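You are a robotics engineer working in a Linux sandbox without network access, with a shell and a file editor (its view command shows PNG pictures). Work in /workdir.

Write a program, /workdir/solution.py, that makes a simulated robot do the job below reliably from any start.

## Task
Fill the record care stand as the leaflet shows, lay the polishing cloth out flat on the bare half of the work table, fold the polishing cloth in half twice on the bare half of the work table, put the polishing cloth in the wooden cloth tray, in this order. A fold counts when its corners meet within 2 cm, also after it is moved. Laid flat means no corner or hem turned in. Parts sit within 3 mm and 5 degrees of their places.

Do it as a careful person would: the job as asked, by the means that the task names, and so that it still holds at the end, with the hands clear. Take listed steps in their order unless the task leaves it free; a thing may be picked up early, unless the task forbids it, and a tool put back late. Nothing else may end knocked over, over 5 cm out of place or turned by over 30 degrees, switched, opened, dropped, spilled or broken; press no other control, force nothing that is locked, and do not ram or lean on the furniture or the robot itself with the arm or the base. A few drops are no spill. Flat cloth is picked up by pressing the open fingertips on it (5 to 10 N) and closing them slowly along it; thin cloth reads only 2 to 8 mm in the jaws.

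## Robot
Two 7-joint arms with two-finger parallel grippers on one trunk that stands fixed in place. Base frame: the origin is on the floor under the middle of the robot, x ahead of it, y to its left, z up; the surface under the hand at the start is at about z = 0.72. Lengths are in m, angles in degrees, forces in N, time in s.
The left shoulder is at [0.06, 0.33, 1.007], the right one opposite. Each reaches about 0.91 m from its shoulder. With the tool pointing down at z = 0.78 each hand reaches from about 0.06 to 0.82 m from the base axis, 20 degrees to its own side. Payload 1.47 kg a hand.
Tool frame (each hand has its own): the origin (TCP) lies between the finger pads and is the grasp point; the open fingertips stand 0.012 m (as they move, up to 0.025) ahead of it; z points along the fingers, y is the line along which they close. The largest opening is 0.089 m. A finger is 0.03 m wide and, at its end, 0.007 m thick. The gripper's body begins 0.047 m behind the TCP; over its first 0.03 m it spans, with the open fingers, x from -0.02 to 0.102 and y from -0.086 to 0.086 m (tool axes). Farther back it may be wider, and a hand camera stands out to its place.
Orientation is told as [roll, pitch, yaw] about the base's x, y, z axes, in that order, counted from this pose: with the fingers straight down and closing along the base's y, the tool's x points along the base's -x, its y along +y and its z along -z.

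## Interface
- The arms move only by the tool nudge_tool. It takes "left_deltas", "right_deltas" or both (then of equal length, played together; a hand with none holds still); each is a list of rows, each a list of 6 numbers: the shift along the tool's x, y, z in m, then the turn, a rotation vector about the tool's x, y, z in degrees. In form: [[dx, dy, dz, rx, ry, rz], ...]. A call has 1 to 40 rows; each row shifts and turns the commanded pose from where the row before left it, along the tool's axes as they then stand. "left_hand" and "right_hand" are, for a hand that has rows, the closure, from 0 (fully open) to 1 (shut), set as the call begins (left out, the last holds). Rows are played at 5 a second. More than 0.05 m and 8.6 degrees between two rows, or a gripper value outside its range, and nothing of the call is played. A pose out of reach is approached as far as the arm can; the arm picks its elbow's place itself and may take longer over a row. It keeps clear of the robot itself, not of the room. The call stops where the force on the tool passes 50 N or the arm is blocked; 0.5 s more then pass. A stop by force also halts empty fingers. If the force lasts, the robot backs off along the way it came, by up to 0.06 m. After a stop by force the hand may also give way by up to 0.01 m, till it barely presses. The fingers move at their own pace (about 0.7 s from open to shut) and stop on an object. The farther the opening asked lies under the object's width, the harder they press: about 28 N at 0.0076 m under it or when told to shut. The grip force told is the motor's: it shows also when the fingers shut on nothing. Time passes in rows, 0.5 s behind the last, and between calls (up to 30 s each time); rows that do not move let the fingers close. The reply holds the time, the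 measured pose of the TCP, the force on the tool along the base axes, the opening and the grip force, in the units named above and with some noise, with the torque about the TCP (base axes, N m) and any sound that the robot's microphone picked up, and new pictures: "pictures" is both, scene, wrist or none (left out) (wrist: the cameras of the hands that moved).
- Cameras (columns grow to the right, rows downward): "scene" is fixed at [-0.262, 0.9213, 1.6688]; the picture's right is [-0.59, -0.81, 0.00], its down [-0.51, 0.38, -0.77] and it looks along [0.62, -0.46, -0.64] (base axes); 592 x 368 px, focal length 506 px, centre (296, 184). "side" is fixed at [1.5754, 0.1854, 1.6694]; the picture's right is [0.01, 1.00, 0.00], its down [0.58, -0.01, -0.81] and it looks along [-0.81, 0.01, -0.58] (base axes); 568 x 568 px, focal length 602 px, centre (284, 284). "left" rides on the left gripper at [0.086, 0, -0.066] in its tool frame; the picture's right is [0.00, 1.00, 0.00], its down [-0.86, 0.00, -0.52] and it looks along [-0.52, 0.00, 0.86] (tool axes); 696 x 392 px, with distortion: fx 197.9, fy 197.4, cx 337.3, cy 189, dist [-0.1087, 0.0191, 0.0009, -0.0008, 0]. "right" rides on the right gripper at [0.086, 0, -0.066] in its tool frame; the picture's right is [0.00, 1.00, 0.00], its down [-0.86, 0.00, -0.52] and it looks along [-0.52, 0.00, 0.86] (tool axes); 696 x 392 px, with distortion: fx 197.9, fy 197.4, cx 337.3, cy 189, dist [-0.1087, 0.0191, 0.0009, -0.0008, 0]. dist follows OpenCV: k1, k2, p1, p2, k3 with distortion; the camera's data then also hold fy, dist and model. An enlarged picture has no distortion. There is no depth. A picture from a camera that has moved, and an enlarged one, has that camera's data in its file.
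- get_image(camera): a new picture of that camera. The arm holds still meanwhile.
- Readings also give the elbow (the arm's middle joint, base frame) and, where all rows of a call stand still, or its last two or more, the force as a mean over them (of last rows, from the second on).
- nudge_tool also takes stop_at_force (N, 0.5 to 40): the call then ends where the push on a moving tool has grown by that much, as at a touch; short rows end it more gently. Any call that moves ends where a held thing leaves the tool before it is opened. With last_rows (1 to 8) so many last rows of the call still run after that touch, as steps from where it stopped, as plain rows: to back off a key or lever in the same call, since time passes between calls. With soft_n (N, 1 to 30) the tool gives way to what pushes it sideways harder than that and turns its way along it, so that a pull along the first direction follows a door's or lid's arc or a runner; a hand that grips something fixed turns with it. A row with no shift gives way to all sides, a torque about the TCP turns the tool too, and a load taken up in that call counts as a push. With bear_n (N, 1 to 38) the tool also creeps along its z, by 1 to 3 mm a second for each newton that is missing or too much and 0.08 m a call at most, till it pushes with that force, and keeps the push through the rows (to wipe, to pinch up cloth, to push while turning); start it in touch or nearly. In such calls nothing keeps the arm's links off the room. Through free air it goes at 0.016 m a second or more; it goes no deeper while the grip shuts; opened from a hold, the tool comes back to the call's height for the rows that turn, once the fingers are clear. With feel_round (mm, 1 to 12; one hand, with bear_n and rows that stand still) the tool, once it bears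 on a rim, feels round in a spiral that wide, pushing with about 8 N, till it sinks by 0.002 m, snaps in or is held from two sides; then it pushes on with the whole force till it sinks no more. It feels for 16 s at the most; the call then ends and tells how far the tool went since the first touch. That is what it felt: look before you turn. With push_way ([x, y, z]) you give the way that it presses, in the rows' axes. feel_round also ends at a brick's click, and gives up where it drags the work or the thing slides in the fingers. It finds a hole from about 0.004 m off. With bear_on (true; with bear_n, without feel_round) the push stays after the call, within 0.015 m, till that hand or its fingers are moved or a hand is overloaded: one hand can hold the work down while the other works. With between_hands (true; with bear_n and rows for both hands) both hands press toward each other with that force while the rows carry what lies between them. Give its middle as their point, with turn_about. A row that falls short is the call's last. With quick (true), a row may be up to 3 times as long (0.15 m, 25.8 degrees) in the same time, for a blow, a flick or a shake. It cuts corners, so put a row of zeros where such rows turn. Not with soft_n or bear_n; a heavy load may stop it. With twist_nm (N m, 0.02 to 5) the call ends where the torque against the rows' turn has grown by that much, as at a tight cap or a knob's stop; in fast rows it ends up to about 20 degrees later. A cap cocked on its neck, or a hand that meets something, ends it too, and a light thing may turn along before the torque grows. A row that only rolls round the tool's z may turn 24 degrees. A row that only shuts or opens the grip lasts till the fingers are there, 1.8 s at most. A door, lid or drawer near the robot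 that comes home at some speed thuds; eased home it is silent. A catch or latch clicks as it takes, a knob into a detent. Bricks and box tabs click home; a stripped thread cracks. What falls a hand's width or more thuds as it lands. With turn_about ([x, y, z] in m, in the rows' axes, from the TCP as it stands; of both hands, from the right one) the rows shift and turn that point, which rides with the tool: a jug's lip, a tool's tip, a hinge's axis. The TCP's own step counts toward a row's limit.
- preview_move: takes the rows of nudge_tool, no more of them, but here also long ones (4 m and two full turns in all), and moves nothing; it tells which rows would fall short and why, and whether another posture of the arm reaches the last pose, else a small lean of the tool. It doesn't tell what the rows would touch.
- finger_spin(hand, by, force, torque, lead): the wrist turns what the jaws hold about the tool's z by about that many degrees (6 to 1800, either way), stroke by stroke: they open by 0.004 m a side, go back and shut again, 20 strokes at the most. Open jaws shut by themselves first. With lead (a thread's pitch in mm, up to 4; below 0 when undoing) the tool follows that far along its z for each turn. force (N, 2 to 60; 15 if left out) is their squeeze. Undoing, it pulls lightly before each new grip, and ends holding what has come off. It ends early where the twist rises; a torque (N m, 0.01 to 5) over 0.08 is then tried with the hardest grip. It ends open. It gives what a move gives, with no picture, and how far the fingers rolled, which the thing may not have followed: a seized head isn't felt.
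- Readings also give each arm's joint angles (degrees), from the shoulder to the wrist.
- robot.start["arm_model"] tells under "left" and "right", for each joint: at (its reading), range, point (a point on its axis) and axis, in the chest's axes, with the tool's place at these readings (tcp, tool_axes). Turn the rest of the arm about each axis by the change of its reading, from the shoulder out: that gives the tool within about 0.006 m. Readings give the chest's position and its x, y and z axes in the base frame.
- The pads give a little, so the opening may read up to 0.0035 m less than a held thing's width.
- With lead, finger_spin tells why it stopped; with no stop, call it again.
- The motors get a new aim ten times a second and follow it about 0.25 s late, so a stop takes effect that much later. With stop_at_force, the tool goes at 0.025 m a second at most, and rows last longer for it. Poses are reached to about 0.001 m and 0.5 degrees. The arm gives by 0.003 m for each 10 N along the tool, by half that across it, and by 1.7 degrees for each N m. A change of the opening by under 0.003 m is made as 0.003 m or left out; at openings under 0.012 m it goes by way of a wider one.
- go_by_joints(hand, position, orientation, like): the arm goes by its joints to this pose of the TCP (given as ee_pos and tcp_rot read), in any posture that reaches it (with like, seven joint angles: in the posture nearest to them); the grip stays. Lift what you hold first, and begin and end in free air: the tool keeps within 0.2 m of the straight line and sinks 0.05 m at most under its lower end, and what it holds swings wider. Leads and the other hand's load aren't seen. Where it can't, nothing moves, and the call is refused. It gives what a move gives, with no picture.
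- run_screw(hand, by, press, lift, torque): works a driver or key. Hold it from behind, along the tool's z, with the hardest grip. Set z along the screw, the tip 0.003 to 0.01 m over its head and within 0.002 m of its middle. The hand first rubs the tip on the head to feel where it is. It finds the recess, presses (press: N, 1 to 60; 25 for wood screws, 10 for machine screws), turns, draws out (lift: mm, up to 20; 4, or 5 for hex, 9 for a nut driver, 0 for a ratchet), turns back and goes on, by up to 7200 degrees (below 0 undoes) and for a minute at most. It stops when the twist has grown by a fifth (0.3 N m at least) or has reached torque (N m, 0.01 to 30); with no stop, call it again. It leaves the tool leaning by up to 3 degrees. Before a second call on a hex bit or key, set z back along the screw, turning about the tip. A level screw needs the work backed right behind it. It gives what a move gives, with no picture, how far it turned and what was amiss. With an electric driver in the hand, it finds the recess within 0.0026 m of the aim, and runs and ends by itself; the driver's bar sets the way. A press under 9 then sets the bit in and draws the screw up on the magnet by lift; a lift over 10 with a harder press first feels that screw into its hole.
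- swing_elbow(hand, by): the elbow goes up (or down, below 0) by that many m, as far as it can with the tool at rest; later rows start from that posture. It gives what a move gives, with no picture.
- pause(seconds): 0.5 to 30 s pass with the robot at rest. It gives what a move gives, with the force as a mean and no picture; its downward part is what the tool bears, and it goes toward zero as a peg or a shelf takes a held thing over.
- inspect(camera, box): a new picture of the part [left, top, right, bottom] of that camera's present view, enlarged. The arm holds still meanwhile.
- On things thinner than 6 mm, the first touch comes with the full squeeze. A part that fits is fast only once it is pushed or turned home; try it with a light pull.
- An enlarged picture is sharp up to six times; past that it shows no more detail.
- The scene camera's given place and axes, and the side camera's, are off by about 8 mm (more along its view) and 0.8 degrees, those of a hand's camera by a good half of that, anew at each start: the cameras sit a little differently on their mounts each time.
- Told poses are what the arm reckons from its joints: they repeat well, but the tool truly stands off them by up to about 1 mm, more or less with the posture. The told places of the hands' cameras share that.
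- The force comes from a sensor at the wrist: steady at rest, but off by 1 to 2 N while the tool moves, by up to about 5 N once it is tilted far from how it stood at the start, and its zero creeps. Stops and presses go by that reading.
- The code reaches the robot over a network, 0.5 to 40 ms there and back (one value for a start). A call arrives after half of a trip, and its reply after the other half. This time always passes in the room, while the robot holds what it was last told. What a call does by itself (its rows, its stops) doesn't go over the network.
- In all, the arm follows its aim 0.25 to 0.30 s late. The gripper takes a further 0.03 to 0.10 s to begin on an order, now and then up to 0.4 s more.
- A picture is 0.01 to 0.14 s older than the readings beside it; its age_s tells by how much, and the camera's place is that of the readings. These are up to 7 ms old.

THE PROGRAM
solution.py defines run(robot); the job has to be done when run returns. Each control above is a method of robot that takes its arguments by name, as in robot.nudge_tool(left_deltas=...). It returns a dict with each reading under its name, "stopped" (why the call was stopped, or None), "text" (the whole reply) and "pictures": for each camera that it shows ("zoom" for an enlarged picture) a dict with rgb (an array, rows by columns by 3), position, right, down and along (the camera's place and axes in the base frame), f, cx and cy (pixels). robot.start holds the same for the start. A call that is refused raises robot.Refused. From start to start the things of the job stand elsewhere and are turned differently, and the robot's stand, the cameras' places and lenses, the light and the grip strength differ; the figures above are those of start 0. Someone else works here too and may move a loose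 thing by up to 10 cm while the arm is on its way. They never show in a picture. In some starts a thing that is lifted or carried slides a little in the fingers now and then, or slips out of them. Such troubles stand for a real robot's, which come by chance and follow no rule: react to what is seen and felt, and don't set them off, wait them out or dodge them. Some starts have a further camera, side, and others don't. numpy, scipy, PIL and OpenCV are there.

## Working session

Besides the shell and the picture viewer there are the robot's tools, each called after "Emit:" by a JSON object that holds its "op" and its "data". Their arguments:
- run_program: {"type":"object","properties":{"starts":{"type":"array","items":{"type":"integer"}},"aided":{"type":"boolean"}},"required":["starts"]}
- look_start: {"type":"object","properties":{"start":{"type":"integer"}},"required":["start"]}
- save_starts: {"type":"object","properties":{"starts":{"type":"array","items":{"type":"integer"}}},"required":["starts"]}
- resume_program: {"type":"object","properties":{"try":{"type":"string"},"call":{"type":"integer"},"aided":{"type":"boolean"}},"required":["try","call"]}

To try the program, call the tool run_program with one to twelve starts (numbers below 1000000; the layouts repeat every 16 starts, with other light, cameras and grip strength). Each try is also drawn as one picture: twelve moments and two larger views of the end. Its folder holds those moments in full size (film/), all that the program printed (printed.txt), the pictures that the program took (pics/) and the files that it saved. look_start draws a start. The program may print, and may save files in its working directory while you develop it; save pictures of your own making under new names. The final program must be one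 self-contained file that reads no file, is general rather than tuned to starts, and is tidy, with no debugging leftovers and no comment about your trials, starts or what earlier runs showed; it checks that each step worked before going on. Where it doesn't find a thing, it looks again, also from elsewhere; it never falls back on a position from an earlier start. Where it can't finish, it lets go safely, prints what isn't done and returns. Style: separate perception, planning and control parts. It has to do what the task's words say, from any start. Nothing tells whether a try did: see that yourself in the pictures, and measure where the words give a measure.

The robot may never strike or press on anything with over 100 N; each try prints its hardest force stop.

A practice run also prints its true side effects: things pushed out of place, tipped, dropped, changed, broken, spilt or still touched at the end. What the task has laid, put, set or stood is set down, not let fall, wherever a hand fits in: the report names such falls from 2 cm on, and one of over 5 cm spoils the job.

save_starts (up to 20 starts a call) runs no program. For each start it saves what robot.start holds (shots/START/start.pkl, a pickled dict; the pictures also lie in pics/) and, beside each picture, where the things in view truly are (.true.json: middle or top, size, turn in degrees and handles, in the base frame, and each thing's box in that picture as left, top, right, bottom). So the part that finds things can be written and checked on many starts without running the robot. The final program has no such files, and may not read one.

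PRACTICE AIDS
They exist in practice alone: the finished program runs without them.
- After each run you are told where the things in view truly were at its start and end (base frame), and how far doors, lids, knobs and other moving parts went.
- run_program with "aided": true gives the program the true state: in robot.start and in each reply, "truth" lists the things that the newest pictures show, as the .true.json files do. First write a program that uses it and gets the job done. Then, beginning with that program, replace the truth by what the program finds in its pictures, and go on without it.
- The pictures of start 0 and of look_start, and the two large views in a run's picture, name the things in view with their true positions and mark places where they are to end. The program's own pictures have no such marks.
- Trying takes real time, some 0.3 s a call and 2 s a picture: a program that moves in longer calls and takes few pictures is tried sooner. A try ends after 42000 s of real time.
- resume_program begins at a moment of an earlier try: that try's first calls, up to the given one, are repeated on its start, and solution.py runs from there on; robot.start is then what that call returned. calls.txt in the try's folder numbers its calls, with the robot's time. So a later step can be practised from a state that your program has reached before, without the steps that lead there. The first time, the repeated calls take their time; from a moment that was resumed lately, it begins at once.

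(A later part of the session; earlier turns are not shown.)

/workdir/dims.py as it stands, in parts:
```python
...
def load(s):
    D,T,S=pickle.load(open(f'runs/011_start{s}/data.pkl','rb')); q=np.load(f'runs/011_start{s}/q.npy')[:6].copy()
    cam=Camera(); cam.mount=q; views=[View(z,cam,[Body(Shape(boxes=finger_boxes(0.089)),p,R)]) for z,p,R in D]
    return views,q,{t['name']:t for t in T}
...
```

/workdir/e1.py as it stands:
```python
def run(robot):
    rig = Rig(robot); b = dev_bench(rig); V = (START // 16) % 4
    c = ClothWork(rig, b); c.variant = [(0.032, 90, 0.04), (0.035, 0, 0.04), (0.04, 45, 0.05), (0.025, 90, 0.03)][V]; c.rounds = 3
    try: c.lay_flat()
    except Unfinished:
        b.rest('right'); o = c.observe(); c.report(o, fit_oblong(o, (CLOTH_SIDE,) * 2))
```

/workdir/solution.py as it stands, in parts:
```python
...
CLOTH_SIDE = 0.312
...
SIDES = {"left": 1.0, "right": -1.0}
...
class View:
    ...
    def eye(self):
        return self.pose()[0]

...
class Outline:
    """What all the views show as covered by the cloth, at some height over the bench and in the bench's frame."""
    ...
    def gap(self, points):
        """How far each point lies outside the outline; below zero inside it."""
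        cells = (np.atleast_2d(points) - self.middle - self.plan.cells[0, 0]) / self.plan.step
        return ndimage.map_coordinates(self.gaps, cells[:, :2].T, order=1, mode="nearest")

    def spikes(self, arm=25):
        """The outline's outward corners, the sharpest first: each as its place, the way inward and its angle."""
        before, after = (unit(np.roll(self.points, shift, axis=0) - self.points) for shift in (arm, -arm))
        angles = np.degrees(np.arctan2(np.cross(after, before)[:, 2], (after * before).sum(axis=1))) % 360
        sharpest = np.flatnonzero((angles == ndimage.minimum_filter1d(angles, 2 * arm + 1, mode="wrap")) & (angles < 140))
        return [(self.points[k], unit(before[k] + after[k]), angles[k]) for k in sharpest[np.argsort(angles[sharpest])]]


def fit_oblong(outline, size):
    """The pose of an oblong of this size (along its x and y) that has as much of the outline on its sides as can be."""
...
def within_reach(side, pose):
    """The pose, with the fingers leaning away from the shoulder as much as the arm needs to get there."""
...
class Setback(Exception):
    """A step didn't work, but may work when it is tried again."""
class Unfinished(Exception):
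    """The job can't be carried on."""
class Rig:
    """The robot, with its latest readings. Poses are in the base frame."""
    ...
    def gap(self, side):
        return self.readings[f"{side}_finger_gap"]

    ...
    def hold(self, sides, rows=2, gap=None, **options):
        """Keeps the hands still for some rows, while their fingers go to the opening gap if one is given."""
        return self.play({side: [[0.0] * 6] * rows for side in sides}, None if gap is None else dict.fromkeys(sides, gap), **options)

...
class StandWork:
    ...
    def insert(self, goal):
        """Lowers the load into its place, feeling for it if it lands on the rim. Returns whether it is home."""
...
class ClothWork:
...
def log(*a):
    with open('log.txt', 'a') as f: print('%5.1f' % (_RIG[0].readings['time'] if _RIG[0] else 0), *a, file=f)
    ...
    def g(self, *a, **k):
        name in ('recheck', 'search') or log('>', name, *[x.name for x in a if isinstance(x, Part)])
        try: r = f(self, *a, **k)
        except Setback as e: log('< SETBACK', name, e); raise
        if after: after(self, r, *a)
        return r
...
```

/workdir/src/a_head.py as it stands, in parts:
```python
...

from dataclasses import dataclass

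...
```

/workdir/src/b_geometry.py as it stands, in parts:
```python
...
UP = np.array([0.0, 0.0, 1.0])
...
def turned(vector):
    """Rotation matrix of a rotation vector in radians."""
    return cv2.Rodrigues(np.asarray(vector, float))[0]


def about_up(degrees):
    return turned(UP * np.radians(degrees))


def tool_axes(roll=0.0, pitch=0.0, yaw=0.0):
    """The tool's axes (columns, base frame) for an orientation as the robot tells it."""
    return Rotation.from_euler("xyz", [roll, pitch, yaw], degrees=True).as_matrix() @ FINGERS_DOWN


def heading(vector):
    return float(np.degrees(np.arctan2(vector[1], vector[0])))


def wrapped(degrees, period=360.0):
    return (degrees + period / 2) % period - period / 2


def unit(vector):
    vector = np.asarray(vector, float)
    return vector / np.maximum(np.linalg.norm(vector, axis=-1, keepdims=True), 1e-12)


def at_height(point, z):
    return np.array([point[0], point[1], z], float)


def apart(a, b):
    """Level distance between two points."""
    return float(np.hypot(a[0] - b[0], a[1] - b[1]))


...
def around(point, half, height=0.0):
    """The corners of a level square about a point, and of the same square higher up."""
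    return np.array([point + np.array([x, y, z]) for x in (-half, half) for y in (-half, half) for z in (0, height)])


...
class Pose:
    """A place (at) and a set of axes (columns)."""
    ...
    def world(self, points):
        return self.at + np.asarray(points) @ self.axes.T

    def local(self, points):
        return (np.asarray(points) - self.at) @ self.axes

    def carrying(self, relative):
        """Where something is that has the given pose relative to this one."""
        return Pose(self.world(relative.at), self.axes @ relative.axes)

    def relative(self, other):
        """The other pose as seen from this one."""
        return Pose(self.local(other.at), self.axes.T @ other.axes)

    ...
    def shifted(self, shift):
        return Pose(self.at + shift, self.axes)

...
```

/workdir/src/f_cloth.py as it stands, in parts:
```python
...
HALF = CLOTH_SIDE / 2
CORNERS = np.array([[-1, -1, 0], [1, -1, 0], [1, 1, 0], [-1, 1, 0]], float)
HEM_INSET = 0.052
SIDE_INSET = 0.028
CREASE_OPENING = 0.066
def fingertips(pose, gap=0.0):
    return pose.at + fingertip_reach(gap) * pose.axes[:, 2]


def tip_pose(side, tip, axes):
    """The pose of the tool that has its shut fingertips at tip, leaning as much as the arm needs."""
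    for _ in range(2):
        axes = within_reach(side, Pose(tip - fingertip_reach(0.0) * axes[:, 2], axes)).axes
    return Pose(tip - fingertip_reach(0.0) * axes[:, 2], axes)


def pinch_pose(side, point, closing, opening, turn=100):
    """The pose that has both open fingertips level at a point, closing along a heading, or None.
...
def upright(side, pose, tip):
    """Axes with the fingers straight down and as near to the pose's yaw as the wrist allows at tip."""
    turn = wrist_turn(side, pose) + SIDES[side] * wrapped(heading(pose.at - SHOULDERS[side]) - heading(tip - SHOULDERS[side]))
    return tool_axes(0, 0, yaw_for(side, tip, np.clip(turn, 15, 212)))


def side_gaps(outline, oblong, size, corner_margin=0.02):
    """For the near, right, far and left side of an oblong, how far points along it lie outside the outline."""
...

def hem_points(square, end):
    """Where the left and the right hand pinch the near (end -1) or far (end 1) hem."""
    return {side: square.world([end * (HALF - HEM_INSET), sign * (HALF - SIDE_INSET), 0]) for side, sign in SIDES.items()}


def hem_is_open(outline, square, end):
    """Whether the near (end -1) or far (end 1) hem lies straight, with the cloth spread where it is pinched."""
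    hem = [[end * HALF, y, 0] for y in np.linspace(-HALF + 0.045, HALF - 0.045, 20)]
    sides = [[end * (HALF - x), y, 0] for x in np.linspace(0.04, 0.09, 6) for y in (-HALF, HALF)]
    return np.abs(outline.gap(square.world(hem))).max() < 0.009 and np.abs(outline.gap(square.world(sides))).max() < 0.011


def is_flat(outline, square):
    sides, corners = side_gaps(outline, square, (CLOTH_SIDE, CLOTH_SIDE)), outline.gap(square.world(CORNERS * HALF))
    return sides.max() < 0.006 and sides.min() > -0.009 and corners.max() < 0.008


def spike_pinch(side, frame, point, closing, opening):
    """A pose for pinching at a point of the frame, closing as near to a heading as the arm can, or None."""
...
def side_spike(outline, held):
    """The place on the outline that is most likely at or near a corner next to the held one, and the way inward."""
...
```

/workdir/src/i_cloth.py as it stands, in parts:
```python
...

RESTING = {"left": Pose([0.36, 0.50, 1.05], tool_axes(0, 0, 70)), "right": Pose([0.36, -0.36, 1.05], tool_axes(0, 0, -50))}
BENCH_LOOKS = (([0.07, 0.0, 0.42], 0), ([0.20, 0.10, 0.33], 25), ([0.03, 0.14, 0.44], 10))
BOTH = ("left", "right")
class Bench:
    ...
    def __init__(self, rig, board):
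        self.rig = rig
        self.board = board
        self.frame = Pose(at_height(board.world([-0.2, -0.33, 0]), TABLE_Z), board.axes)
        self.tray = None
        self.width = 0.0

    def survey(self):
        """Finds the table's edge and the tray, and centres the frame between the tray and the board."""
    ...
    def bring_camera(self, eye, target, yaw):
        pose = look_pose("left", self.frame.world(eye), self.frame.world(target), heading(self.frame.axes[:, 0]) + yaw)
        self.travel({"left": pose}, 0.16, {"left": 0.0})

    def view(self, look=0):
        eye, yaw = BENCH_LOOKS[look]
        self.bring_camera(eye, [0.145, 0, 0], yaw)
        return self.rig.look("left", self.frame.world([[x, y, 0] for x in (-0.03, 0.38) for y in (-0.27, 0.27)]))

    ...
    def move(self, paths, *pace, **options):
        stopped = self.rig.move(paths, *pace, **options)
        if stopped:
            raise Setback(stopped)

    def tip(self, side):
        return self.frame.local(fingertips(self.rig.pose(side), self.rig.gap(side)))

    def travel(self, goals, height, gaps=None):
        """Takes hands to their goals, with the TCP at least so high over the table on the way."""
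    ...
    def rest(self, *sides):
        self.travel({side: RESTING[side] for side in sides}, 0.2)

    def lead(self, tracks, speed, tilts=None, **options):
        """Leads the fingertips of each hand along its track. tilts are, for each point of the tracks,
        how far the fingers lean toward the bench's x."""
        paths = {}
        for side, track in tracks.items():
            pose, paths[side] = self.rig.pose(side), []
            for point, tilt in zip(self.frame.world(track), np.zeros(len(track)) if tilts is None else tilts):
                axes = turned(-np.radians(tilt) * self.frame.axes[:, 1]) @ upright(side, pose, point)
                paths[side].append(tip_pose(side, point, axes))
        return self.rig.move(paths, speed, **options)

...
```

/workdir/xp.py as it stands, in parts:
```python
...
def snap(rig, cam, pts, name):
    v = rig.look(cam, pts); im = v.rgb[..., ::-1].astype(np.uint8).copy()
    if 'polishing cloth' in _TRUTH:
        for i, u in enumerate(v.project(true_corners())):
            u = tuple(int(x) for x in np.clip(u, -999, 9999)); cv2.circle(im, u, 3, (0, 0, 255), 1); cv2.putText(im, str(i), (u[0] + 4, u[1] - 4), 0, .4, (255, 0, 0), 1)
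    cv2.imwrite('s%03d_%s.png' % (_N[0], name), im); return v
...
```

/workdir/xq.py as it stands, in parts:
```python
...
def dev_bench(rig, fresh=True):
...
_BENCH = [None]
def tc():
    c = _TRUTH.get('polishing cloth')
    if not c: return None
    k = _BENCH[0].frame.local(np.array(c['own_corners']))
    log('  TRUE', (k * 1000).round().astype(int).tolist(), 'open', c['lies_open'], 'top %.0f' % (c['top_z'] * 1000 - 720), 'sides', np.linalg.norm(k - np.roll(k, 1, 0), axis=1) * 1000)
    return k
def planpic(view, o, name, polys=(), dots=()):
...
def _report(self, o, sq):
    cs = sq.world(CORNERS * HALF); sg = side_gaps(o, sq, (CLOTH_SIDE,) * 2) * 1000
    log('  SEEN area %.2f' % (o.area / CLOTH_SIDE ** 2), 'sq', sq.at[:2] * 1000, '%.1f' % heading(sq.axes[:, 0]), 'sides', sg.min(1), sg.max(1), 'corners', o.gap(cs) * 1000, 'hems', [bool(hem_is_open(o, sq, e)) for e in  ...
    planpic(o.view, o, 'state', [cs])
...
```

View /workdir/v/a.png

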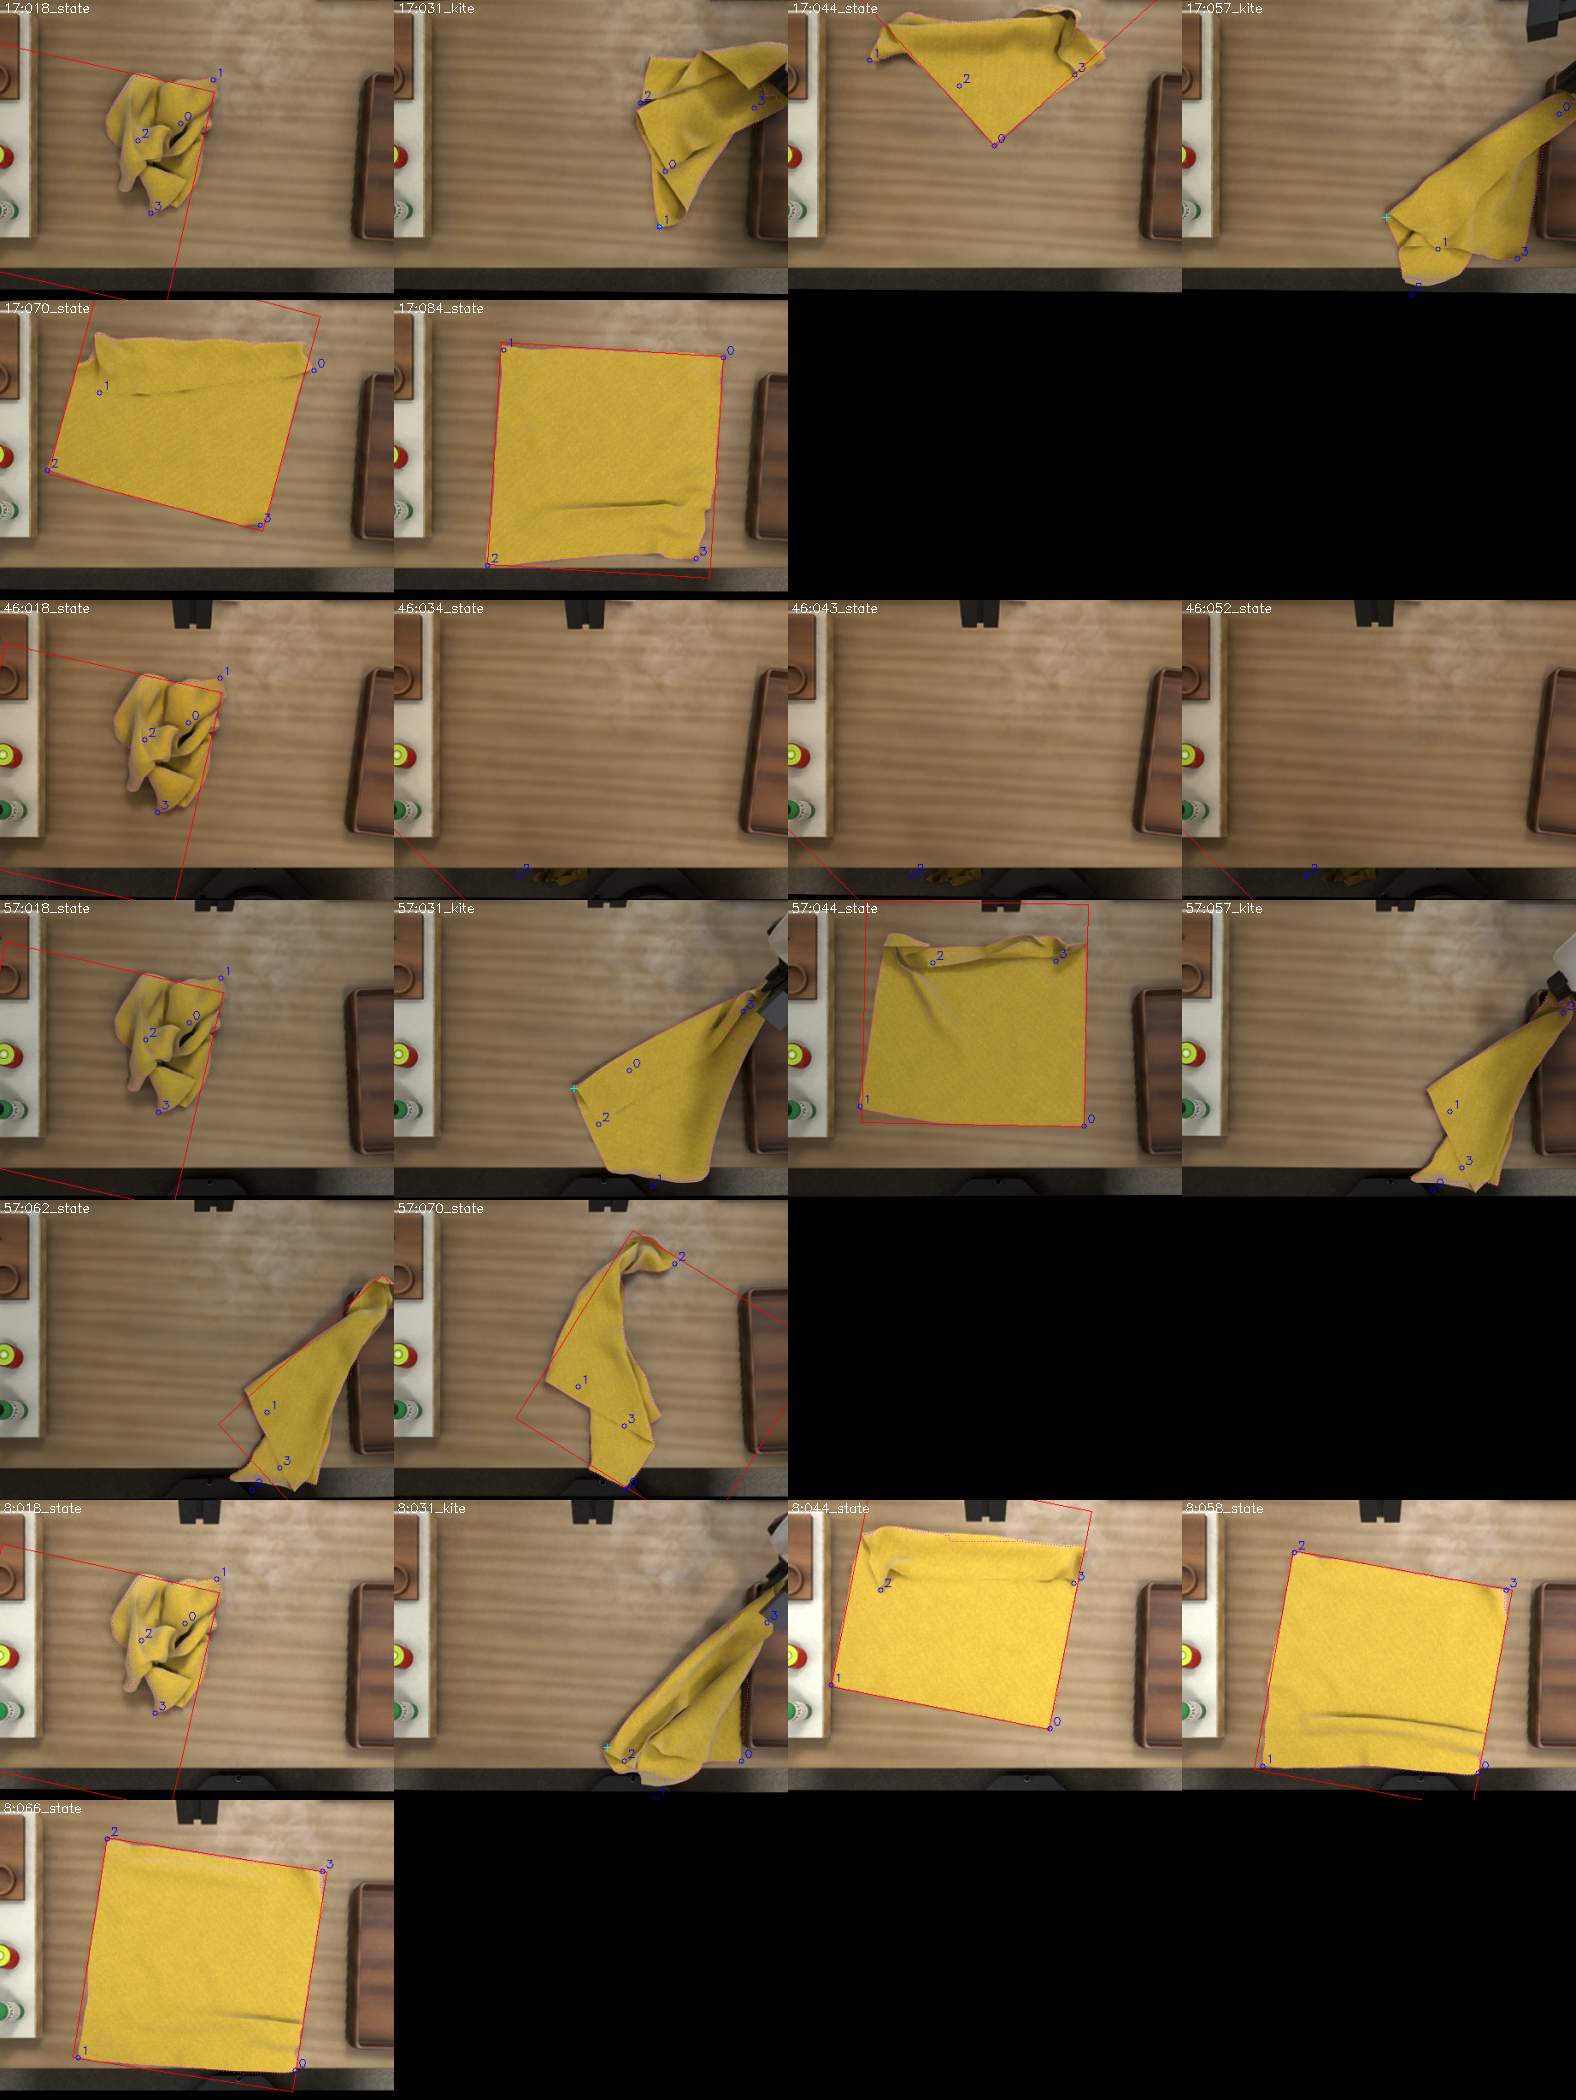

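```bash
cd /workdir && for r in 025 026; do d=$(ls -d runs/$r*); echo == $d; grep -v " look " $d/log.txt | sed -e "s/ F\[[^]]*\]//g" -e 's/  */ /g' | cut -c1-230; done; python - <<'E'
import json,glob
for s in range(16):
    th={}
    for f in glob.glob('/workdir/shots/%d/**/*.true.json'%s,recursive=True):
        t=json.load(open(f))
        for x in (t['things'] if isinstance(t,dict) else t): th[x['name']]=x
    if s==0: print(list(th))
    b=[v for k,v in th.items() if 'board' in k][0]; tr=th['wooden cloth tray']; c=th['polishing cloth']
    print(s,'edge %.2f'%(b['centre'][0]-.195),'board y %.2f'%b['centre'][1],'tray',tr['centre'][:2],'cloth',c['centre'][:2],[(k[:8],v['centre'][:2]) for k,v in th.items() if 'press' in k])
E
```

```text
== runs/025_start9
196.7 TRUE corners [[376, 197, 721], [386, -115, 732], [697, -113, 721], [682, 180, 732]] open 0.98 top 0.732 sides [306.7 312.4 311.2 293.6]
200.7 #1 nudge 16 {'left_hand': 0.26, 'right_hand': 0.26} l [532. 165.3 760.3] [ 0.1 -0.2 89.6] gap 65.9 g0 r [539.1 -92.5 759.2] [ -0.2 0.1 -90.3] gap 65.9 g0 
202.2 #2 nudge 5 l [532.1 164.8 742.5] [-0.2 0.4 90.1] gap 65.9 g0 r [540.5 -91.3 742.2] [ -0.2 0.1 -89.8] gap 65.9 g0 
203.2 #3 nudge 2 {'bear_n': 7} l [532.7 164.4 740.8] [-0.1 0.3 90.1] gap 66.7 g2 r [541.3 -91.2 740.4] [ -0.1 0.1 -89.8] gap 66.7 g2 
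209.0 #4 nudge 2 {'left_hand': 1.0, 'right_hand': 1.0, 'bear_n': 7} l [533.5 163.9 745.9] [-0.5 0.2 90.1] gap 2.7 g3 r [540.9 -90.3 745.7] [ -0.1 0.1 -89.8] gap 2.7 g7 
209.0 TRUE corners [[410, 198, 721], [421, -115, 732], [664, -119, 721], [651, 184, 732]] open 0.78 top 0.75 sides [241.7 313.4 243.3 303.5]
209.0 off {'left': 0, 'right': 0} [ 34. 35. -33. -31.]
209.0 TRUE corners [[410, 198, 721], [421, -115, 732], [664, -119, 721], [651, 184, 732]] open 0.78 top 0.75 sides [241.7 313.4 243.3 303.5]
212.5 #6 nudge 14 l [629.4 165.9 899.9] [ 0.6 -0.1 90.1] gap 2.0 g28 r [629.3 -93.3 901.3] [ 0.1 -0.1 -89.8] gap 2.7 g7 
212.5 TRUE corners [[631, 201, 755], [626, -113, 755], [641, -115, 750], [649, 180, 763]] open 0.08 top 0.904 sides [ 28.8 314. 15.9 295.4]
216.5 #7 nudge 17 l [430.5 165.1 750.8] [-35.1 0.4 89.9] gap 2.0 g28 r [430.9 -90.2 753.6] [ 35.3 0. -90.3] gap 2.7 g8 
218.7 #8 nudge 3 {'left_hand': 0.78, 'right_hand': 0.78} l [430.5 164.3 751.1] [-35.1 0.4 90. ] gap 19.9 g0 r [430.9 -90.1 754. ] [ 35.5 0. -90.2] gap 19.9 g0 
221.9 #9 nudge 12 l [399.8 164.5 860.4] [-0.2 0. 90. ] gap 19.9 g0 r [399.8 -92.4 858.7] [ -0.4 0.1 -89.9] gap 19.9 g0 
224.2 #10 nudge 9 r [ 419.2 -250.2 950.4] [ 0. -0.4 -70.4] gap 19.9 g0 
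224.2 TRUE corners [[545, 203, 721], [552, -113, 721], [565, -112, 722], [548, 183, 732]] open 0.48 top 0.744 sides [ 23. 316.1 13.1 295.7]
224.2 TRUE corners [[545, 203, 721], [552, -113, 721], [565, -112, 722], [548, 183, 732]] open 0.48 top 0.744 sides [ 23. 316.1 13.1 295.7]
224.2 done real 218
== runs/026_start9
224.3 TRUE corners [[545, 203, 721], [552, -113, 721], [565, -112, 722], [548, 183, 732]] open 0.48 top 0.744 sides [ 23. 316.1 13.1 295.7]
226.7 #1 nudge 9 r [ 359.8 -200.5 920.6] [ -0.2 0.5 -40. ] gap 19.9 g0 
230.5 #2 nudge 16 {'left_hand': 0.28} l [485.3 44.2 758.2] [0.5 0.1 0.2] gap 63.6 g0 
232.1 #3 nudge 5 l [484.3 43.9 742.5] [-0.1 0.1 0.2] gap 63.6 g0 
233.0 #4 nudge 2 {'bear_n': 7} l [485.2 43.6 741.6] [-0.1 -0.1 0.2] gap 64.0 g1 
238.8 #5 nudge 2 {'left_hand': 1.0, 'bear_n': 7} l [486.8 42.5 746.2] [-0.4 -0.3 -0.1] gap 2.7 g9 
238.8 TRUE corners [[550, 179, 721], [551, -95, 721], [564, -84, 723], [550, 155, 733]] open 0.4 top 0.752 sides [ 26.8 274. 17.1 239.6]
238.8 [-24. 18. 28. -28.]
238.8 TRUE corners [[550, 179, 721], [551, -95, 721], [564, -84, 722], [550, 155, 733]] open 0.4 top 0.752 sides [ 26.8 274. 17.1 239.7]
238.8 TRUE corners [[550, 179, 721], [551, -95, 721], [564, -84, 722], [550, 155, 733]] open 0.4 top 0.752 sides [ 26.8 274. 17.1 239.7]
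242.1 #8 nudge 13 l [483.9 115.9 900.4] [ 0.2 0.5 -0.1] gap 2.7 g10 
242.1 TRUE corners [[538, 132, 729], [542, 106, 732], [556, 96, 748], [522, 148, 761]] open 0.09 top 0.905 sides [39.2 26.5 23.5 63.5]
247.6 #10 nudge 16 l [486.1 -66.6 754.1] [34.9 -0.4 0.3] gap 2.7 g9 
247.6 TRUE corners [[545, 89, 722], [543, 81, 721], [546, 21, 721], [546, 65, 733]] open 0.24 top 0.759 sides [26.4 8.3 60.1 45.6]
249.1 #12 nudge 3 {'left_hand': 0.72} l [486.1 -66.6 754.1] [34.9 -0.4 0.3] gap 25.0 g0 
250.7 #13 nudge 11 l [485.7 -74.5 764.5] [34.8 0.1 0. ] gap 25.0 g0 
250.7 SHORT time: 250.7 left_ee_pos: [0.4857, -0.0745, 0.7645] left_tcp_rot: [34.8, 0.1, 0.0] left_wrist_force: [-0.2, 0.5, -0.7] left_wrist_torque: [-0.04, -0.05, 0.02] left_finger_gap: 0.025 left_grip_force: 0.0 left_joint angle
250.7 TRUE corners [[545, 89, 722], [543, 81, 721], [546, 21, 721], [546, 65, 733]] open 0.25 top 0.758 sides [26.4 8.3 60.1 45.6]
250.7 done real 448
['record wash bottle', 'stylus fluid vial', 'record weight', 'single adaptor', 'velvet record brush', 'bubble level', 'polishing cloth', 'bare half of the work table', 'tray', 'wooden cloth tray', 'cream care board', 'record care stand']
0 edge 0.37 board y 0.53 tray [0.518, -0.177] cloth [0.554, 0.234] []
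1 edge 0.47 board y 0.38 tray [0.616, -0.298] cloth [0.654, 0.084] []
2 edge 0.42 board y 0.43 tray [0.553, -0.254] cloth [0.604, 0.134] []
3 edge 0.47 board y 0.48 tray [0.617, -0.22] cloth [0.654, 0.184] []Traceback (most recent call last):
  File "<stdin>", line 8, in <module>
KeyError: 'wooden cloth tray'
```

View /workdir/start0/pics/000_side.png

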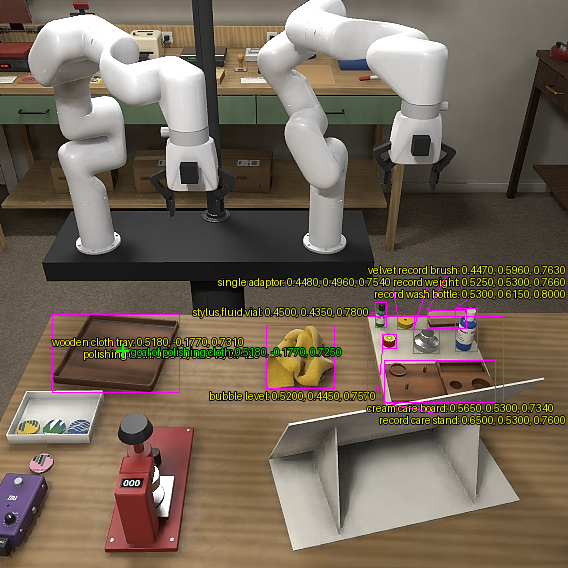

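```bash
cd /workdir
python - <<'E'
import re
p='src/f_cloth.py'; s=open(p).read()
a=s.index('def hem_points'); b=s.index('def is_flat')
s=s[:a]+'''def open_hem(outline, facing):
    """A hem that lies open from corner to corner and faces about along a heading: its middle as a frame
    with x inward, and its length. None if there is no such hem."""
    corners = [point for point, _, angle in outline.spikes() if 60 < angle < 125]
    for a, b in itertools.permutations(corners, 2):
        hem, length = Pose((a + b) / 2, about_up(heading(b - a) - 90)), apart(a, b)
        if not 0.28 < length < 0.33 or abs(wrapped(heading(-hem.axes[:, 0]) - facing)) > 30:
            continue
        inside = [[x, y * (length / 2 - SIDE_INSET), 0] for x in (0.03, 0.06, 0.09) for y in (-1, 0, 1)]
        if np.abs(outline.gap(np.linspace(a, b, 30))).max() < 0.016 and outline.gap(hem.world(inside)).max() < -0.012:
            return hem, length
    return None


def paired_pinches(frame, line, length):
    """Poses for both hands that pinch across a line near its ends, or None. line is its middle, with y along it."""
    ends = sorted(line.world([[0, sign * (length / 2 - SIDE_INSET), 0] for sign in (1, -1)]), key=lambda end: -end[1])
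    closing = heading(frame.carrying(line).axes[:, 0])
    poses = {side: pinch_pose(side, frame.world(end), closing, CREASE_OPENING) for side, end in zip(SIDES, ends)}
    return poses if all(poses.values()) and min(end[0] for end in ends) > 0.042 else None


def hem_pinches(frame, outline, facing):
    found = open_hem(outline, facing)
    return found and paired_pinches(frame, found[0].carrying(Pose([HEM_INSET, 0, 0])), found[1])


'''+s[b:]
s=s.replace('CORNERS = np','AHEAD, LEFTWARD = np.eye(3)[:2]\nCORNERS = np',1)
open(p,'w').write(s)
p='src/a_head.py'; s=open(p).read()
s=s.replace('from dataclasses','import itertools\nfrom dataclasses'); open(p,'w').write(s)

p='src/i_cloth.py'; s=open(p).read()
s=s.replace('Pose([0.36, 0.50, 1.05], tool_axes(0, 0, 70))','Pose([0.34, 0.58, 1.05], tool_axes(0, 0, 80))')
s=s.replace('''        self.width = 0.0
''','''        self.width = 0.0
        self.holding = set()
''',1)
a=s.index('    def lead(self')
s=s[:a]+'''    def lead(self, tracks, speed, yaw=None, tilts=None, way=AHEAD, **options):
        """Leads the fingertips of each hand along its track. yaw is the tool's, counted outward from the bench's x.
        tilts are, for each point of the tracks, how far the hand leans along way, ahead of its fingertips."""
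        paths, hinge = {}, self.frame.axes @ np.cross(UP, way)
        for side, track in tracks.items():
            pose, paths[side] = self.rig.pose(side), []
            for point, tilt in zip(self.frame.world(track), np.zeros(len(track)) if tilts is None else tilts):
                axes = upright(side, pose, point) if yaw is None else self.frame.axes @ tool_axes(0, 0, SIDES[side] * yaw)
                paths[side].append(tip_pose(side, point, turned(np.radians(tilt) * hinge) @ axes))
        return self.rig.move(paths, speed, **options)

    def pinch(self, pinches, opening, layers=1):
        """Presses the open fingertips on the cloth and shuts them along it. pinches gives each hand's pose."""
        sides = list(pinches)
        self.travel({side: pose.shifted(UP * 0.035) for side, pose in pinches.items()}, 0.1, dict.fromkeys(sides, opening))
        self.move({side: [pose.shifted(UP * (0.001 + 0.002 * layers))] for side, pose in pinches.items()}, 0.05, rest=1)
        self.rig.hold(sides, 2, bear_n=7)
        self.holding.update(sides)
        self.rig.hold(sides, 2, 0.0, bear_n=7)

    def let_go(self, sides, gap=0.04, sweep=(0, 0, 0)):
        """Opens the fingers where they are, sweeps them aside and lifts them out of the cloth."""
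        self.rig.hold(sides, 2, gap)
        self.holding.difference_update(sides)
        swept = {side: self.rig.pose(side).shifted(self.frame.axes @ sweep) for side in sides}
        self.move({side: [pose, within_reach(side, pose.shifted(UP * 0.06))] for side, pose in swept.items()}, 0.1, rest=0)

    def put_down(self):
        """Brings whatever the hands hold low over the strip, and lets go of it there."""
        if self.holding:
            middle = np.mean([self.tip(side) for side in self.holding], axis=0)
            track = np.array([at_height(middle, max(middle[2], 0.06)), [0.27, 0, 0.06], [0.27, 0, 0.025]])
            self.lead({side: track + (self.tip(side) - middle) * LEFTWARD for side in self.holding}, 0.12, rest=1)
            self.let_go(list(self.holding))

    def press(self, points):
        """Presses each hand's shut fingers on the cloth at its point."""
        poses = {side: tip_pose(side, self.frame.world(point), self.frame.axes @ tool_axes(0, 0, SIDES[side] * 90))
                 for side, point in points.items()}
        self.travel({side: pose.shifted(UP * 0.035) for side, pose in poses.items()}, 0.08, dict.fromkeys(poses, 0.0))
        self.move({side: [pose.shifted(UP * 0.005)] for side, pose in poses.items()}, 0.05, rest=1)
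        self.rig.hold(list(poses), 2, bear_n=4)

    def slide(self, shifts):
        """Slides the hands that press on the cloth, each by its shift, and lifts them off."""
        ends = {side: fingertips(self.rig.pose(side)) + self.frame.axes @ shift for side, shift in shifts.items()}
        self.rig.move({side: [tip_pose(side, end, self.rig.pose(side).axes)] for side, end in ends.items()}, 0.07, rest=1, bear_n=4)
        self.move({side: [within_reach(side, self.rig.pose(side).shifted(UP * 0.05))] for side in shifts}, 0.15, rest=0)


class ClothWork:
    """Lays the cloth flat, folds it twice and puts it in the tray."""

    def __init__(self, rig, bench):
        self.rig = rig
        self.bench = bench

    def observe(self, looks=(0,), height=0.0015):
        if "right" not in self.bench.holding:
            self.bench.rest("right")
        return Outline([self.bench.view(look) for look in looks], self.bench.frame, height)

    def carry(self, tracks, speed, *posture, **options):
        """Leads the hands that hold the cloth, and makes sure that they still do."""
        stopped = self.bench.lead(tracks, speed, *posture, **options)
        if stopped:
            raise Setback(stopped)

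    def carry_both(self, track, span, speed, *posture):
        """Leads both hands along a track, so far apart along the bench's y."""
        self.carry({side: np.array(track) + [0, sign * span / 2, 0] for side, sign in SIDES.items()}, speed, *posture)

    def span(self):
        return apart(self.bench.tip("left"), self.bench.tip("right"))

    def midway(self):
        return (self.bench.tip("left") + self.bench.tip("right")) / 2

    # ---- laying flat ----

    def draw_out(self, outline):
        """Lifts a heap by a corner and lays it out toward the tray in a long shape. The right hand keeps hold."""
        bench = self.bench
        pinches = [spike_pinch("right", bench.frame, point + 0.025 * inward, heading(inward) + 90, 0.03)
                   for point, inward, _ in outline.spikes() if point[0] > 0.01]
        pinches = [pose for pose in pinches if pose is not None]
        if not pinches:
            raise Setback("no corner of the cloth is within reach")
        bench.rest("left")
        bench.pinch({"right": pinches[0]}, 0.03, 3)
        self.carry({"right": [bench.tip("right") + UP * 0.1, [0.14, 0.06, 0.40], [0.14, 0.08, 0.40], [0.14, 0.02, 0.34],
                              [0.15, -0.2, 0.1], [0.15, -0.31, 0.05]]}, 0.17)

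    def spread_from_held(self):
        """Takes a second point of the outline with the left hand, stretches the cloth and combs it over the table's edge."""
        bench, held = self.bench, self.bench.tip("right")
        spike = side_spike(self.observe(), held)
        pose = spike and spike_pinch("left", bench.frame, spike[0] + 0.028 * unit(spike[1] + unit(at_height(held - spike[0], 0))),
                                     heading(held - spike[0]), 0.04)
        if pose is None:
            raise Setback("the cloth shows no second place to take it by")
        bench.pinch({"left": pose}, 0.04, 2)
        self.carry({side: [at_height(bench.tip(side), 0.08)] for side in BOTH}, 0.15)
        self.carry_both([[0.08, 0, 0.33]], self.span() - 0.01, 0.17)
        bench.lead({side: [[0.08, sign * 0.17, 0.33]] for side, sign in SIDES.items()}, 0.05, rest=0, stop_at_force=2.5)
        self.carry_both([[-0.05, 0, 0.33], [-0.05, 0, 0.2], [0.04, 0, 0.08], [0.14, 0, 0.04], [0.29, 0, 0.03], [0.3, 0, 0.015]],
                        self.span() - 0.006, 0.17)
        bench.let_go(BOTH)

    def lay_by_far_hem(self, pinches):
        """Lifts the cloth by its far hem and combs it over the table's edge, which opens the near hem."""
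        self.bench.pinch(pinches, CREASE_OPENING)
        self.carry_both([self.midway() + [-0.01, 0, 0.05], [0.05, 0, 0.25], [-0.05, 0, 0.26], [-0.05, 0, 0.15], [0.04, 0, 0.06],
                         [0.26, 0, 0.025], [0.27, 0, 0.015]], self.span() - 0.002, 0.15, 90)
        self.bench.let_go(BOTH)

    def lay_by_near_hem(self, pinches):
        """Lifts the cloth by its near hem and lays it down toward the robot till that hem hangs over the table's edge.
        One hand after the other lets go and presses on the far part, and then both draw the hem back over the edge."""
        bench = self.bench
        bench.pinch(pinches, CREASE_OPENING)
        span = self.span() - 0.002
        self.carry_both([self.midway() + [0.01, 0, 0.05], [0.2, 0, 0.2], [0.28, 0, 0.25], [0.315, 0, 0.25]], span, 0.15, 90)
        self.carry_both([[0.31, 0, 0.232], [0.27, 0, 0.222], [0.23, 0, 0.207], [0.19, 0, 0.18], [0.08, 0, 0.06], [0.03, 0, 0.028],
                         [-0.012, 0, 0.022], [-0.014, 0, 0.008]], span, 0.12, 90)
        for side, sign in SIDES.items():
            bench.let_go([side], 0.03, [-0.012, 0, 0])
            bench.press({side: [0.15, sign * 0.13, 0]})
        bench.slide(dict.fromkeys(BOTH, AHEAD * 0.118))

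    def pull_in(self, outline):
        """Slides cloth that hangs over the table's edge onto the table."""
        self.bench.press({"left": outline.centre + AHEAD * 0.04})
        self.bench.slide({"left": np.array([np.clip(0.33 - outline.points[:, 0].max(), 0.02, 0.08), -outline.centre[1], 0])})

    def lay_flat(self):
        """Works on the cloth till it lies flat, and returns its pose."""
        last = None
        for _ in range(self.rounds):
            try:
                outline = self.observe()
                square = fit_oblong(outline, (CLOTH_SIDE, CLOTH_SIDE))
                self.report(outline, square)
                near, far = (hem_pinches(self.bench.frame, outline, facing) for facing in (180, 0))
                if outline.points[:, 0].min() < 0.001 and last != "in":
                    last = "in"
                    self.pull_in(outline)
                elif is_flat(outline, square):
                    return square
                elif near:
                    last = "near"
                    self.lay_by_near_hem(near)
                elif far:
                    last = "far"
                    self.lay_by_far_hem(far)
                else:
                    last = "out"
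                    self.draw_out(self.observe((0, 1)))
                    self.spread_from_held()
            except Setback:
                self.bench.put_down()
        raise Unfinished("the polishing cloth doesn't lie flat")

    # ---- folding ----

    def fold_once(self, square):
        """Lifts the cloth by its middle line, so that it hangs in half, and lays it down toward the robot."""
        pinches = paired_pinches(self.bench.frame, square, CLOTH_SIDE)
        if not pinches:
            raise Setback("the cloth's middle line is out of reach")
        self.bench.pinch(pinches, CREASE_OPENING)
        span = self.span() - 0.001
        self.carry_both([self.midway() + UP * 0.06, self.midway() + UP * 0.155, [0.28, 0, 0.155]], span, 0.12, 90)
        self.carry_both([[0.27, 0, 0.13], [0.22, 0, 0.105], [0.13, 0, 0.02], [0.10, 0, 0.008], [0.08, 0, 0.008]], span, 0.1,
                        90, [10, 20, 40, 45, 45], -AHEAD)
        self.bench.let_go(BOTH, 0.018, [-0.045, 0, 0.002])

    def fold_again(self, strip):
        """Lifts the folded strip by its middle, and combs it over the table's edge as it lays it down."""
        bench = self.bench
        pose = pinch_pose("left", bench.frame.world(strip.world([0.015, 0, 0])), heading(bench.frame.carrying(strip).axes[:, 1]), 0.064, 20)
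        if pose is None:
            raise Setback("the cloth's middle is out of reach")
        bench.pinch({"left": pose}, 0.064, 2)
        self.carry({"left": [bench.tip("left") + UP * 0.17]}, 0.12)
        self.carry({"left": [[0.06, 0.06, 0.18]]}, 0.12, 90)
        self.carry({"left": [[-0.045, 0.06, 0.17], [-0.045, 0.06, 0.075], [0.0, 0.06, 0.035], [0.05, 0.06, 0.015], [0.145, 0.06, 0.008]]},
                   0.12, 90, [0, 0, 15, 35, 40])
        bench.let_go(["left"], 0.025, [0.045, 0, 0.006])

    def put_away(self, packet):
        """Takes the folded cloth by its far crease and draws it over the tray's rim into the tray."""
        bench = self.bench
        pose = pinch_pose("right", bench.frame.world(packet.world([HALF / 2 - 0.022, 0, 0])),
                          heading(bench.frame.carrying(packet).axes[:, 0]), 0.06)
        if pose is None:
            raise Setback("the folded cloth is out of reach")
        bench.rest("left")
        bench.pinch({"right": pose}, 0.06, 4)
        tray = bench.frame.relative(bench.tray)
        tray = Pose(tray.at, about_up(wrapped(heading(tray.axes[:, 0]) + 90, 90) - 90))
        yaw = 90 - heading(tray.axes[:, 0])
        self.carry({"right": [bench.tip("right") + UP * 0.16]}, 0.1)
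        self.carry({"right": [tray.world([-0.17, 0, 0.16])]}, 0.12, yaw)
        self.carry({"right": tray.world([[-0.16, 0, 0.135], [-0.09, 0, 0.085], [-0.03, 0, 0.03], [0.01, 0, 0.016], [0.045, 0, 0.014]])},
                   0.08, yaw, [0, 10, 30, 35, 35], tray.axes[:, 0])
        bench.let_go(["right"], 0.025, tray.axes[:, 0] * 0.02 + UP * 0.012)
'''
open(p,'w').write(s)

s=open('xq.py').read()
s=s.replace("'hems', [bool(hem_is_open(o, sq, e)) for e in (-1, 1)]","'hems', [bool(open_hem(o, e)) for e in (180, 0)]")
s+='''
def state(c, size, name, height=0.004):
    o = c.observe(height=height); f = fit_oblong(o, size); sg = side_gaps(o, f, size) * 1000
    log('  SEEN', name, 'area %.2f' % (o.area / CLOTH_SIDE ** 2), f.at[:2] * 1000, '%.1f' % heading(f.axes[:, 0]), 'sides', sg.min(1), sg.max(1))
    planpic(o.view, o, name, [f.world(CORNERS * [*size, 0] / 2)]); return f
def peek(rig, name):
    b = _BENCH[0]; snap(rig, 'side' if 'side' in rig.lenses else 'scene', b.frame.world([[x, y, z] for x in (-0.05, 0.3) for y in (-0.3, 0.2) for z in (0, .2)]), name); tc()
'''
open('xq.py','w').write(s)
open('e1.py','w').write('''
def run(robot):
    rig = Rig(robot); b = dev_bench(rig, False)
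    c = ClothWork(rig, b); c.rounds = 1
    try: c.lay_flat()
    except Unfinished: pass
    o = c.observe(); sq = fit_oblong(o, (CLOTH_SIDE,) * 2); c.report(o, sq)
    c.fold_once(sq); f = state(c, (HALF, CLOTH_SIDE), 'fold1')
    c.fold_again(f); f = state(c, (HALF, HALF), 'fold2', 0.006)
    c.put_away(f); b.rest('right')
    b.bring_camera([0.05, -0.15, 0.3], b.frame.local(b.tray.at), -20); snap(rig, 'left', around(b.tray.at, 0.13), 'tray'); tc()
''')
E
sed -n 135,170p src/b_geometry.py; python build.py xp.py xq.py e1.py; python - <<'E'
import sys; sys.path.insert(0,'/workdir')
import os; os.chdir('/workdir/runs/029_start8')
src=open('/workdir/solution.py').read(); g={}; exec(src,g)
import pickle,glob,numpy as np
for run,n in (('029_start8',44),('029_start57',44),('029_start17',70),('029_start17',84),('029_start8',66),('029_start17',44)):
    st=int(run.split('start')[1]); d=pickle.load(open('/workdir/cache/bench%d.pkl'%st,'rb')); fr=g['Pose'](d[2],d[3])
    z,cam,mount,gains,poses,truth=pickle.load(open('/workdir/runs/%s/v%03d.pkl'%(run,n),'rb'))
    C=g['Camera'](); C.mount,C.gains=mount,gains
    hands=[g['Body'](g['hand_shape'](p[2],s!=cam),p[0],p[1]) for s,p in poses.items()]
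    o=g['Outline']([g['View'](z,C,hands)],fr)
    print(run,n,[((p[:2]*1000).round(),round(a)) for p,_,a in o.spikes()])
    for f in (180,0):
        h=g['open_hem'](o,f); print('   ',f,h and (h[0].at*1000,g['heading'](h[0].axes[:,0]),h[1]), bool(g['hem_pinches'](fr,o,f)))
E
```

```text
class Pose:
    """A place (at) and a set of axes (columns)."""

    def __init__(self, at, axes=None):
        self.at = np.array(at, float)
        self.axes = np.eye(3) if axes is None else np.array(axes, float)

    def world(self, points):
        return self.at + np.asarray(points) @ self.axes.T

    def local(self, points):
        return (np.asarray(points) - self.at) @ self.axes

    def carrying(self, relative):
        """Where something is that has the given pose relative to this one."""
        return Pose(self.world(relative.at), self.axes @ relative.axes)

    def relative(self, other):
        """The other pose as seen from this one."""
        return Pose(self.local(other.at), self.axes.T @ other.axes)

    def inverse(self):
        return self.relative(Pose(np.zeros(3)))

    def shifted(self, shift):
        return Pose(self.at + shift, self.axes)

    def turn_to(self, other):
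        """The rotation vector, in this pose's axes and in degrees, that leads to the other's axes."""
        return Rotation.from_matrix(self.axes.T @ other.axes).as_rotvec(degrees=True)

    def toward(self, other, share):
        return Pose(self.at + share * (other.at - self.at), self.axes @ turned(np.radians(share * self.turn_to(other))))


class Body(Pose):
1920 lines
029_start8 44 [(array([ 309., -139.]), 86), (array([ 56., -91.]), 94), (array([118., 215.]), 100), (array([327., 172.]), 132)]
    180 (array([86.9, 62.1,  0. ]), -11.390820144373436, 0.31256335629743226) True
    0 None False
029_start57 44 [(array([ 312., -141.]), 93), (array([  59., -138.]), 93), (array([ 85., 176.]), 102), (array([329., 133.]), 108)]
    180 (array([72.2, 19. ,  0. ]), -4.7924067742430765, 0.31431311983961074) True
    0 None False
029_start17 70 [(array([328., 144.]), 84), (array([140., 210.]), 94), (array([ 316., -148.]), 111), (array([ 62., -91.]), 120), (array([ 281., -162.]), 127), (array([284., 169.]), 130)]
    180 (array([101. ,  59.1,   0. ]), -14.431246953783742, 0.31079041944233826) True
    0 (array([322. ,  -2.1,   0. ]), 177.82051392341725, 0.29236136664218537) True
029_start17 84 [(array([ 298., -185.]), 86), (array([313., 125.]), 89), (array([  5., 145.]), 95), (array([  14., -150.]), 103)]
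    180 (array([ 9.5, -2.4,  0. ]), 1.6694370250112343, 0.29570801457053625) True
    0 (array([305.3, -30.2,   0. ]), 177.19743402703395, 0.3108828467227216) True
029_start8 66 [(array([  -4., -139.]), 95), (array([ 16., 166.]), 97), (array([320., 124.]), 100), (array([ 274., -174.]), 107)]
    180 (array([ 6.1, 13.5,  0. ]), -3.7228147947592456, 0.3062157436712311) True
    0 (array([296.8, -24.9,   0. ]), 171.14359265090076, 0.30149287317344325) True
029_start17 44 [(array([293., 160.]), 67), (array([174., -11.]), 96), (array([ 315., -168.]), 108), (array([ 358., -125.]), 114)]
    180 None False
    0 None False
```

Emit:
{"op": "resume_program", "data": {"try": "029_start8", "call": 44, "aided": true}}

```text
start 8: the program ran to its end; ended at 175 s after 34 calls; force stops 0; side effects: none; picture: runs/030_start8/film.png
truly, at the start (base frame, m): record wash bottle middle [0.53, 0.565, 0.8], turned -90.0 degrees; stylus fluid vial middle [0.45, 0.385, 0.78], turned -90.0 degrees; record weight middle [0.525, 0.48, 0.766], turned -90.0 degrees; single adaptor middle [0.448, 0.446, 0.754], turned -90.0 degrees; velvet record brush middle [0.447, 0.546, 0.763], turned -86.0 degrees; bubble level middle [0.52, 0.395, 0.757], turned -90.0 degrees; polishing cloth middle [0.554, 0.185, 0.742], its own corners [[0.574, 0.163, 0.721], [0.636, 0.118, 0.725], [0.55, 0.224, 0.721], [0.448, 0.206, 0.721]], 21% lying open; bare half of the work table top [0.65, 0.41, 0.72], turned -90.0 degrees; tray top [0.509, -0.18, 0.725], turned -92.0 degrees; wooden cloth tray middle [0.509, -0.18, 0.731], turned -92.0 degrees; cream care board middle [0.565, 0.48, 0.734], turned -90.0 degrees
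truly, at the end (base frame, m): record wash bottle middle [0.53, 0.565, 0.8], turned -90.0 degrees; stylus fluid vial middle [0.45, 0.385, 0.78], turned -90.0 degrees; record weight middle [0.525, 0.48, 0.766], turned -90.0 degrees; single adaptor middle [0.448, 0.446, 0.754], turned -90.0 degrees; velvet record brush middle [0.447, 0.546, 0.763], turned -86.0 degrees; bubble level middle [0.52, 0.395, 0.757], turned -90.0 degrees; polishing cloth middle [0.503, 0.15, 0.722], its own corners [[0.573, -0.004, 0.721], [0.571, 0.31, 0.721], [0.577, 0.304, 0.721], [0.576, -0.001, 0.721]], 49% lying open; bare half of the work table top [0.65, 0.41, 0.72], turned -90.0 degrees; tray top [0.509, -0.18, 0.725], turned -92.0 degrees; cream care board middle [0.565, 0.48, 0.734], turned -90.0 degrees; record care stand middle [0.65, 0.48, 0.76], turned -90.0 degrees; wooden cloth tray middle [0.509, -0.18, 0.731], turned -92.0 degrees
truly, parts that move: badge die slide slides from 0 (shut) to 100 (open) mm: 0 at the start, 0 to 0 on the way, 0 at the end; badge press plunger slides from 0 (shut) to 31 (open) mm: -0 at the start, -0 to -0 on the way, -0 at the end
^^^^^^^^^^^^^^^^^^^^^^
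              0.22, gaps, 1)
              ^^^^^^^^^^^^^^
  File "solution.py", line 1485, in move
    raise Setback(stopped)
<run_path>.Setback: the arm fell short of its goal
```

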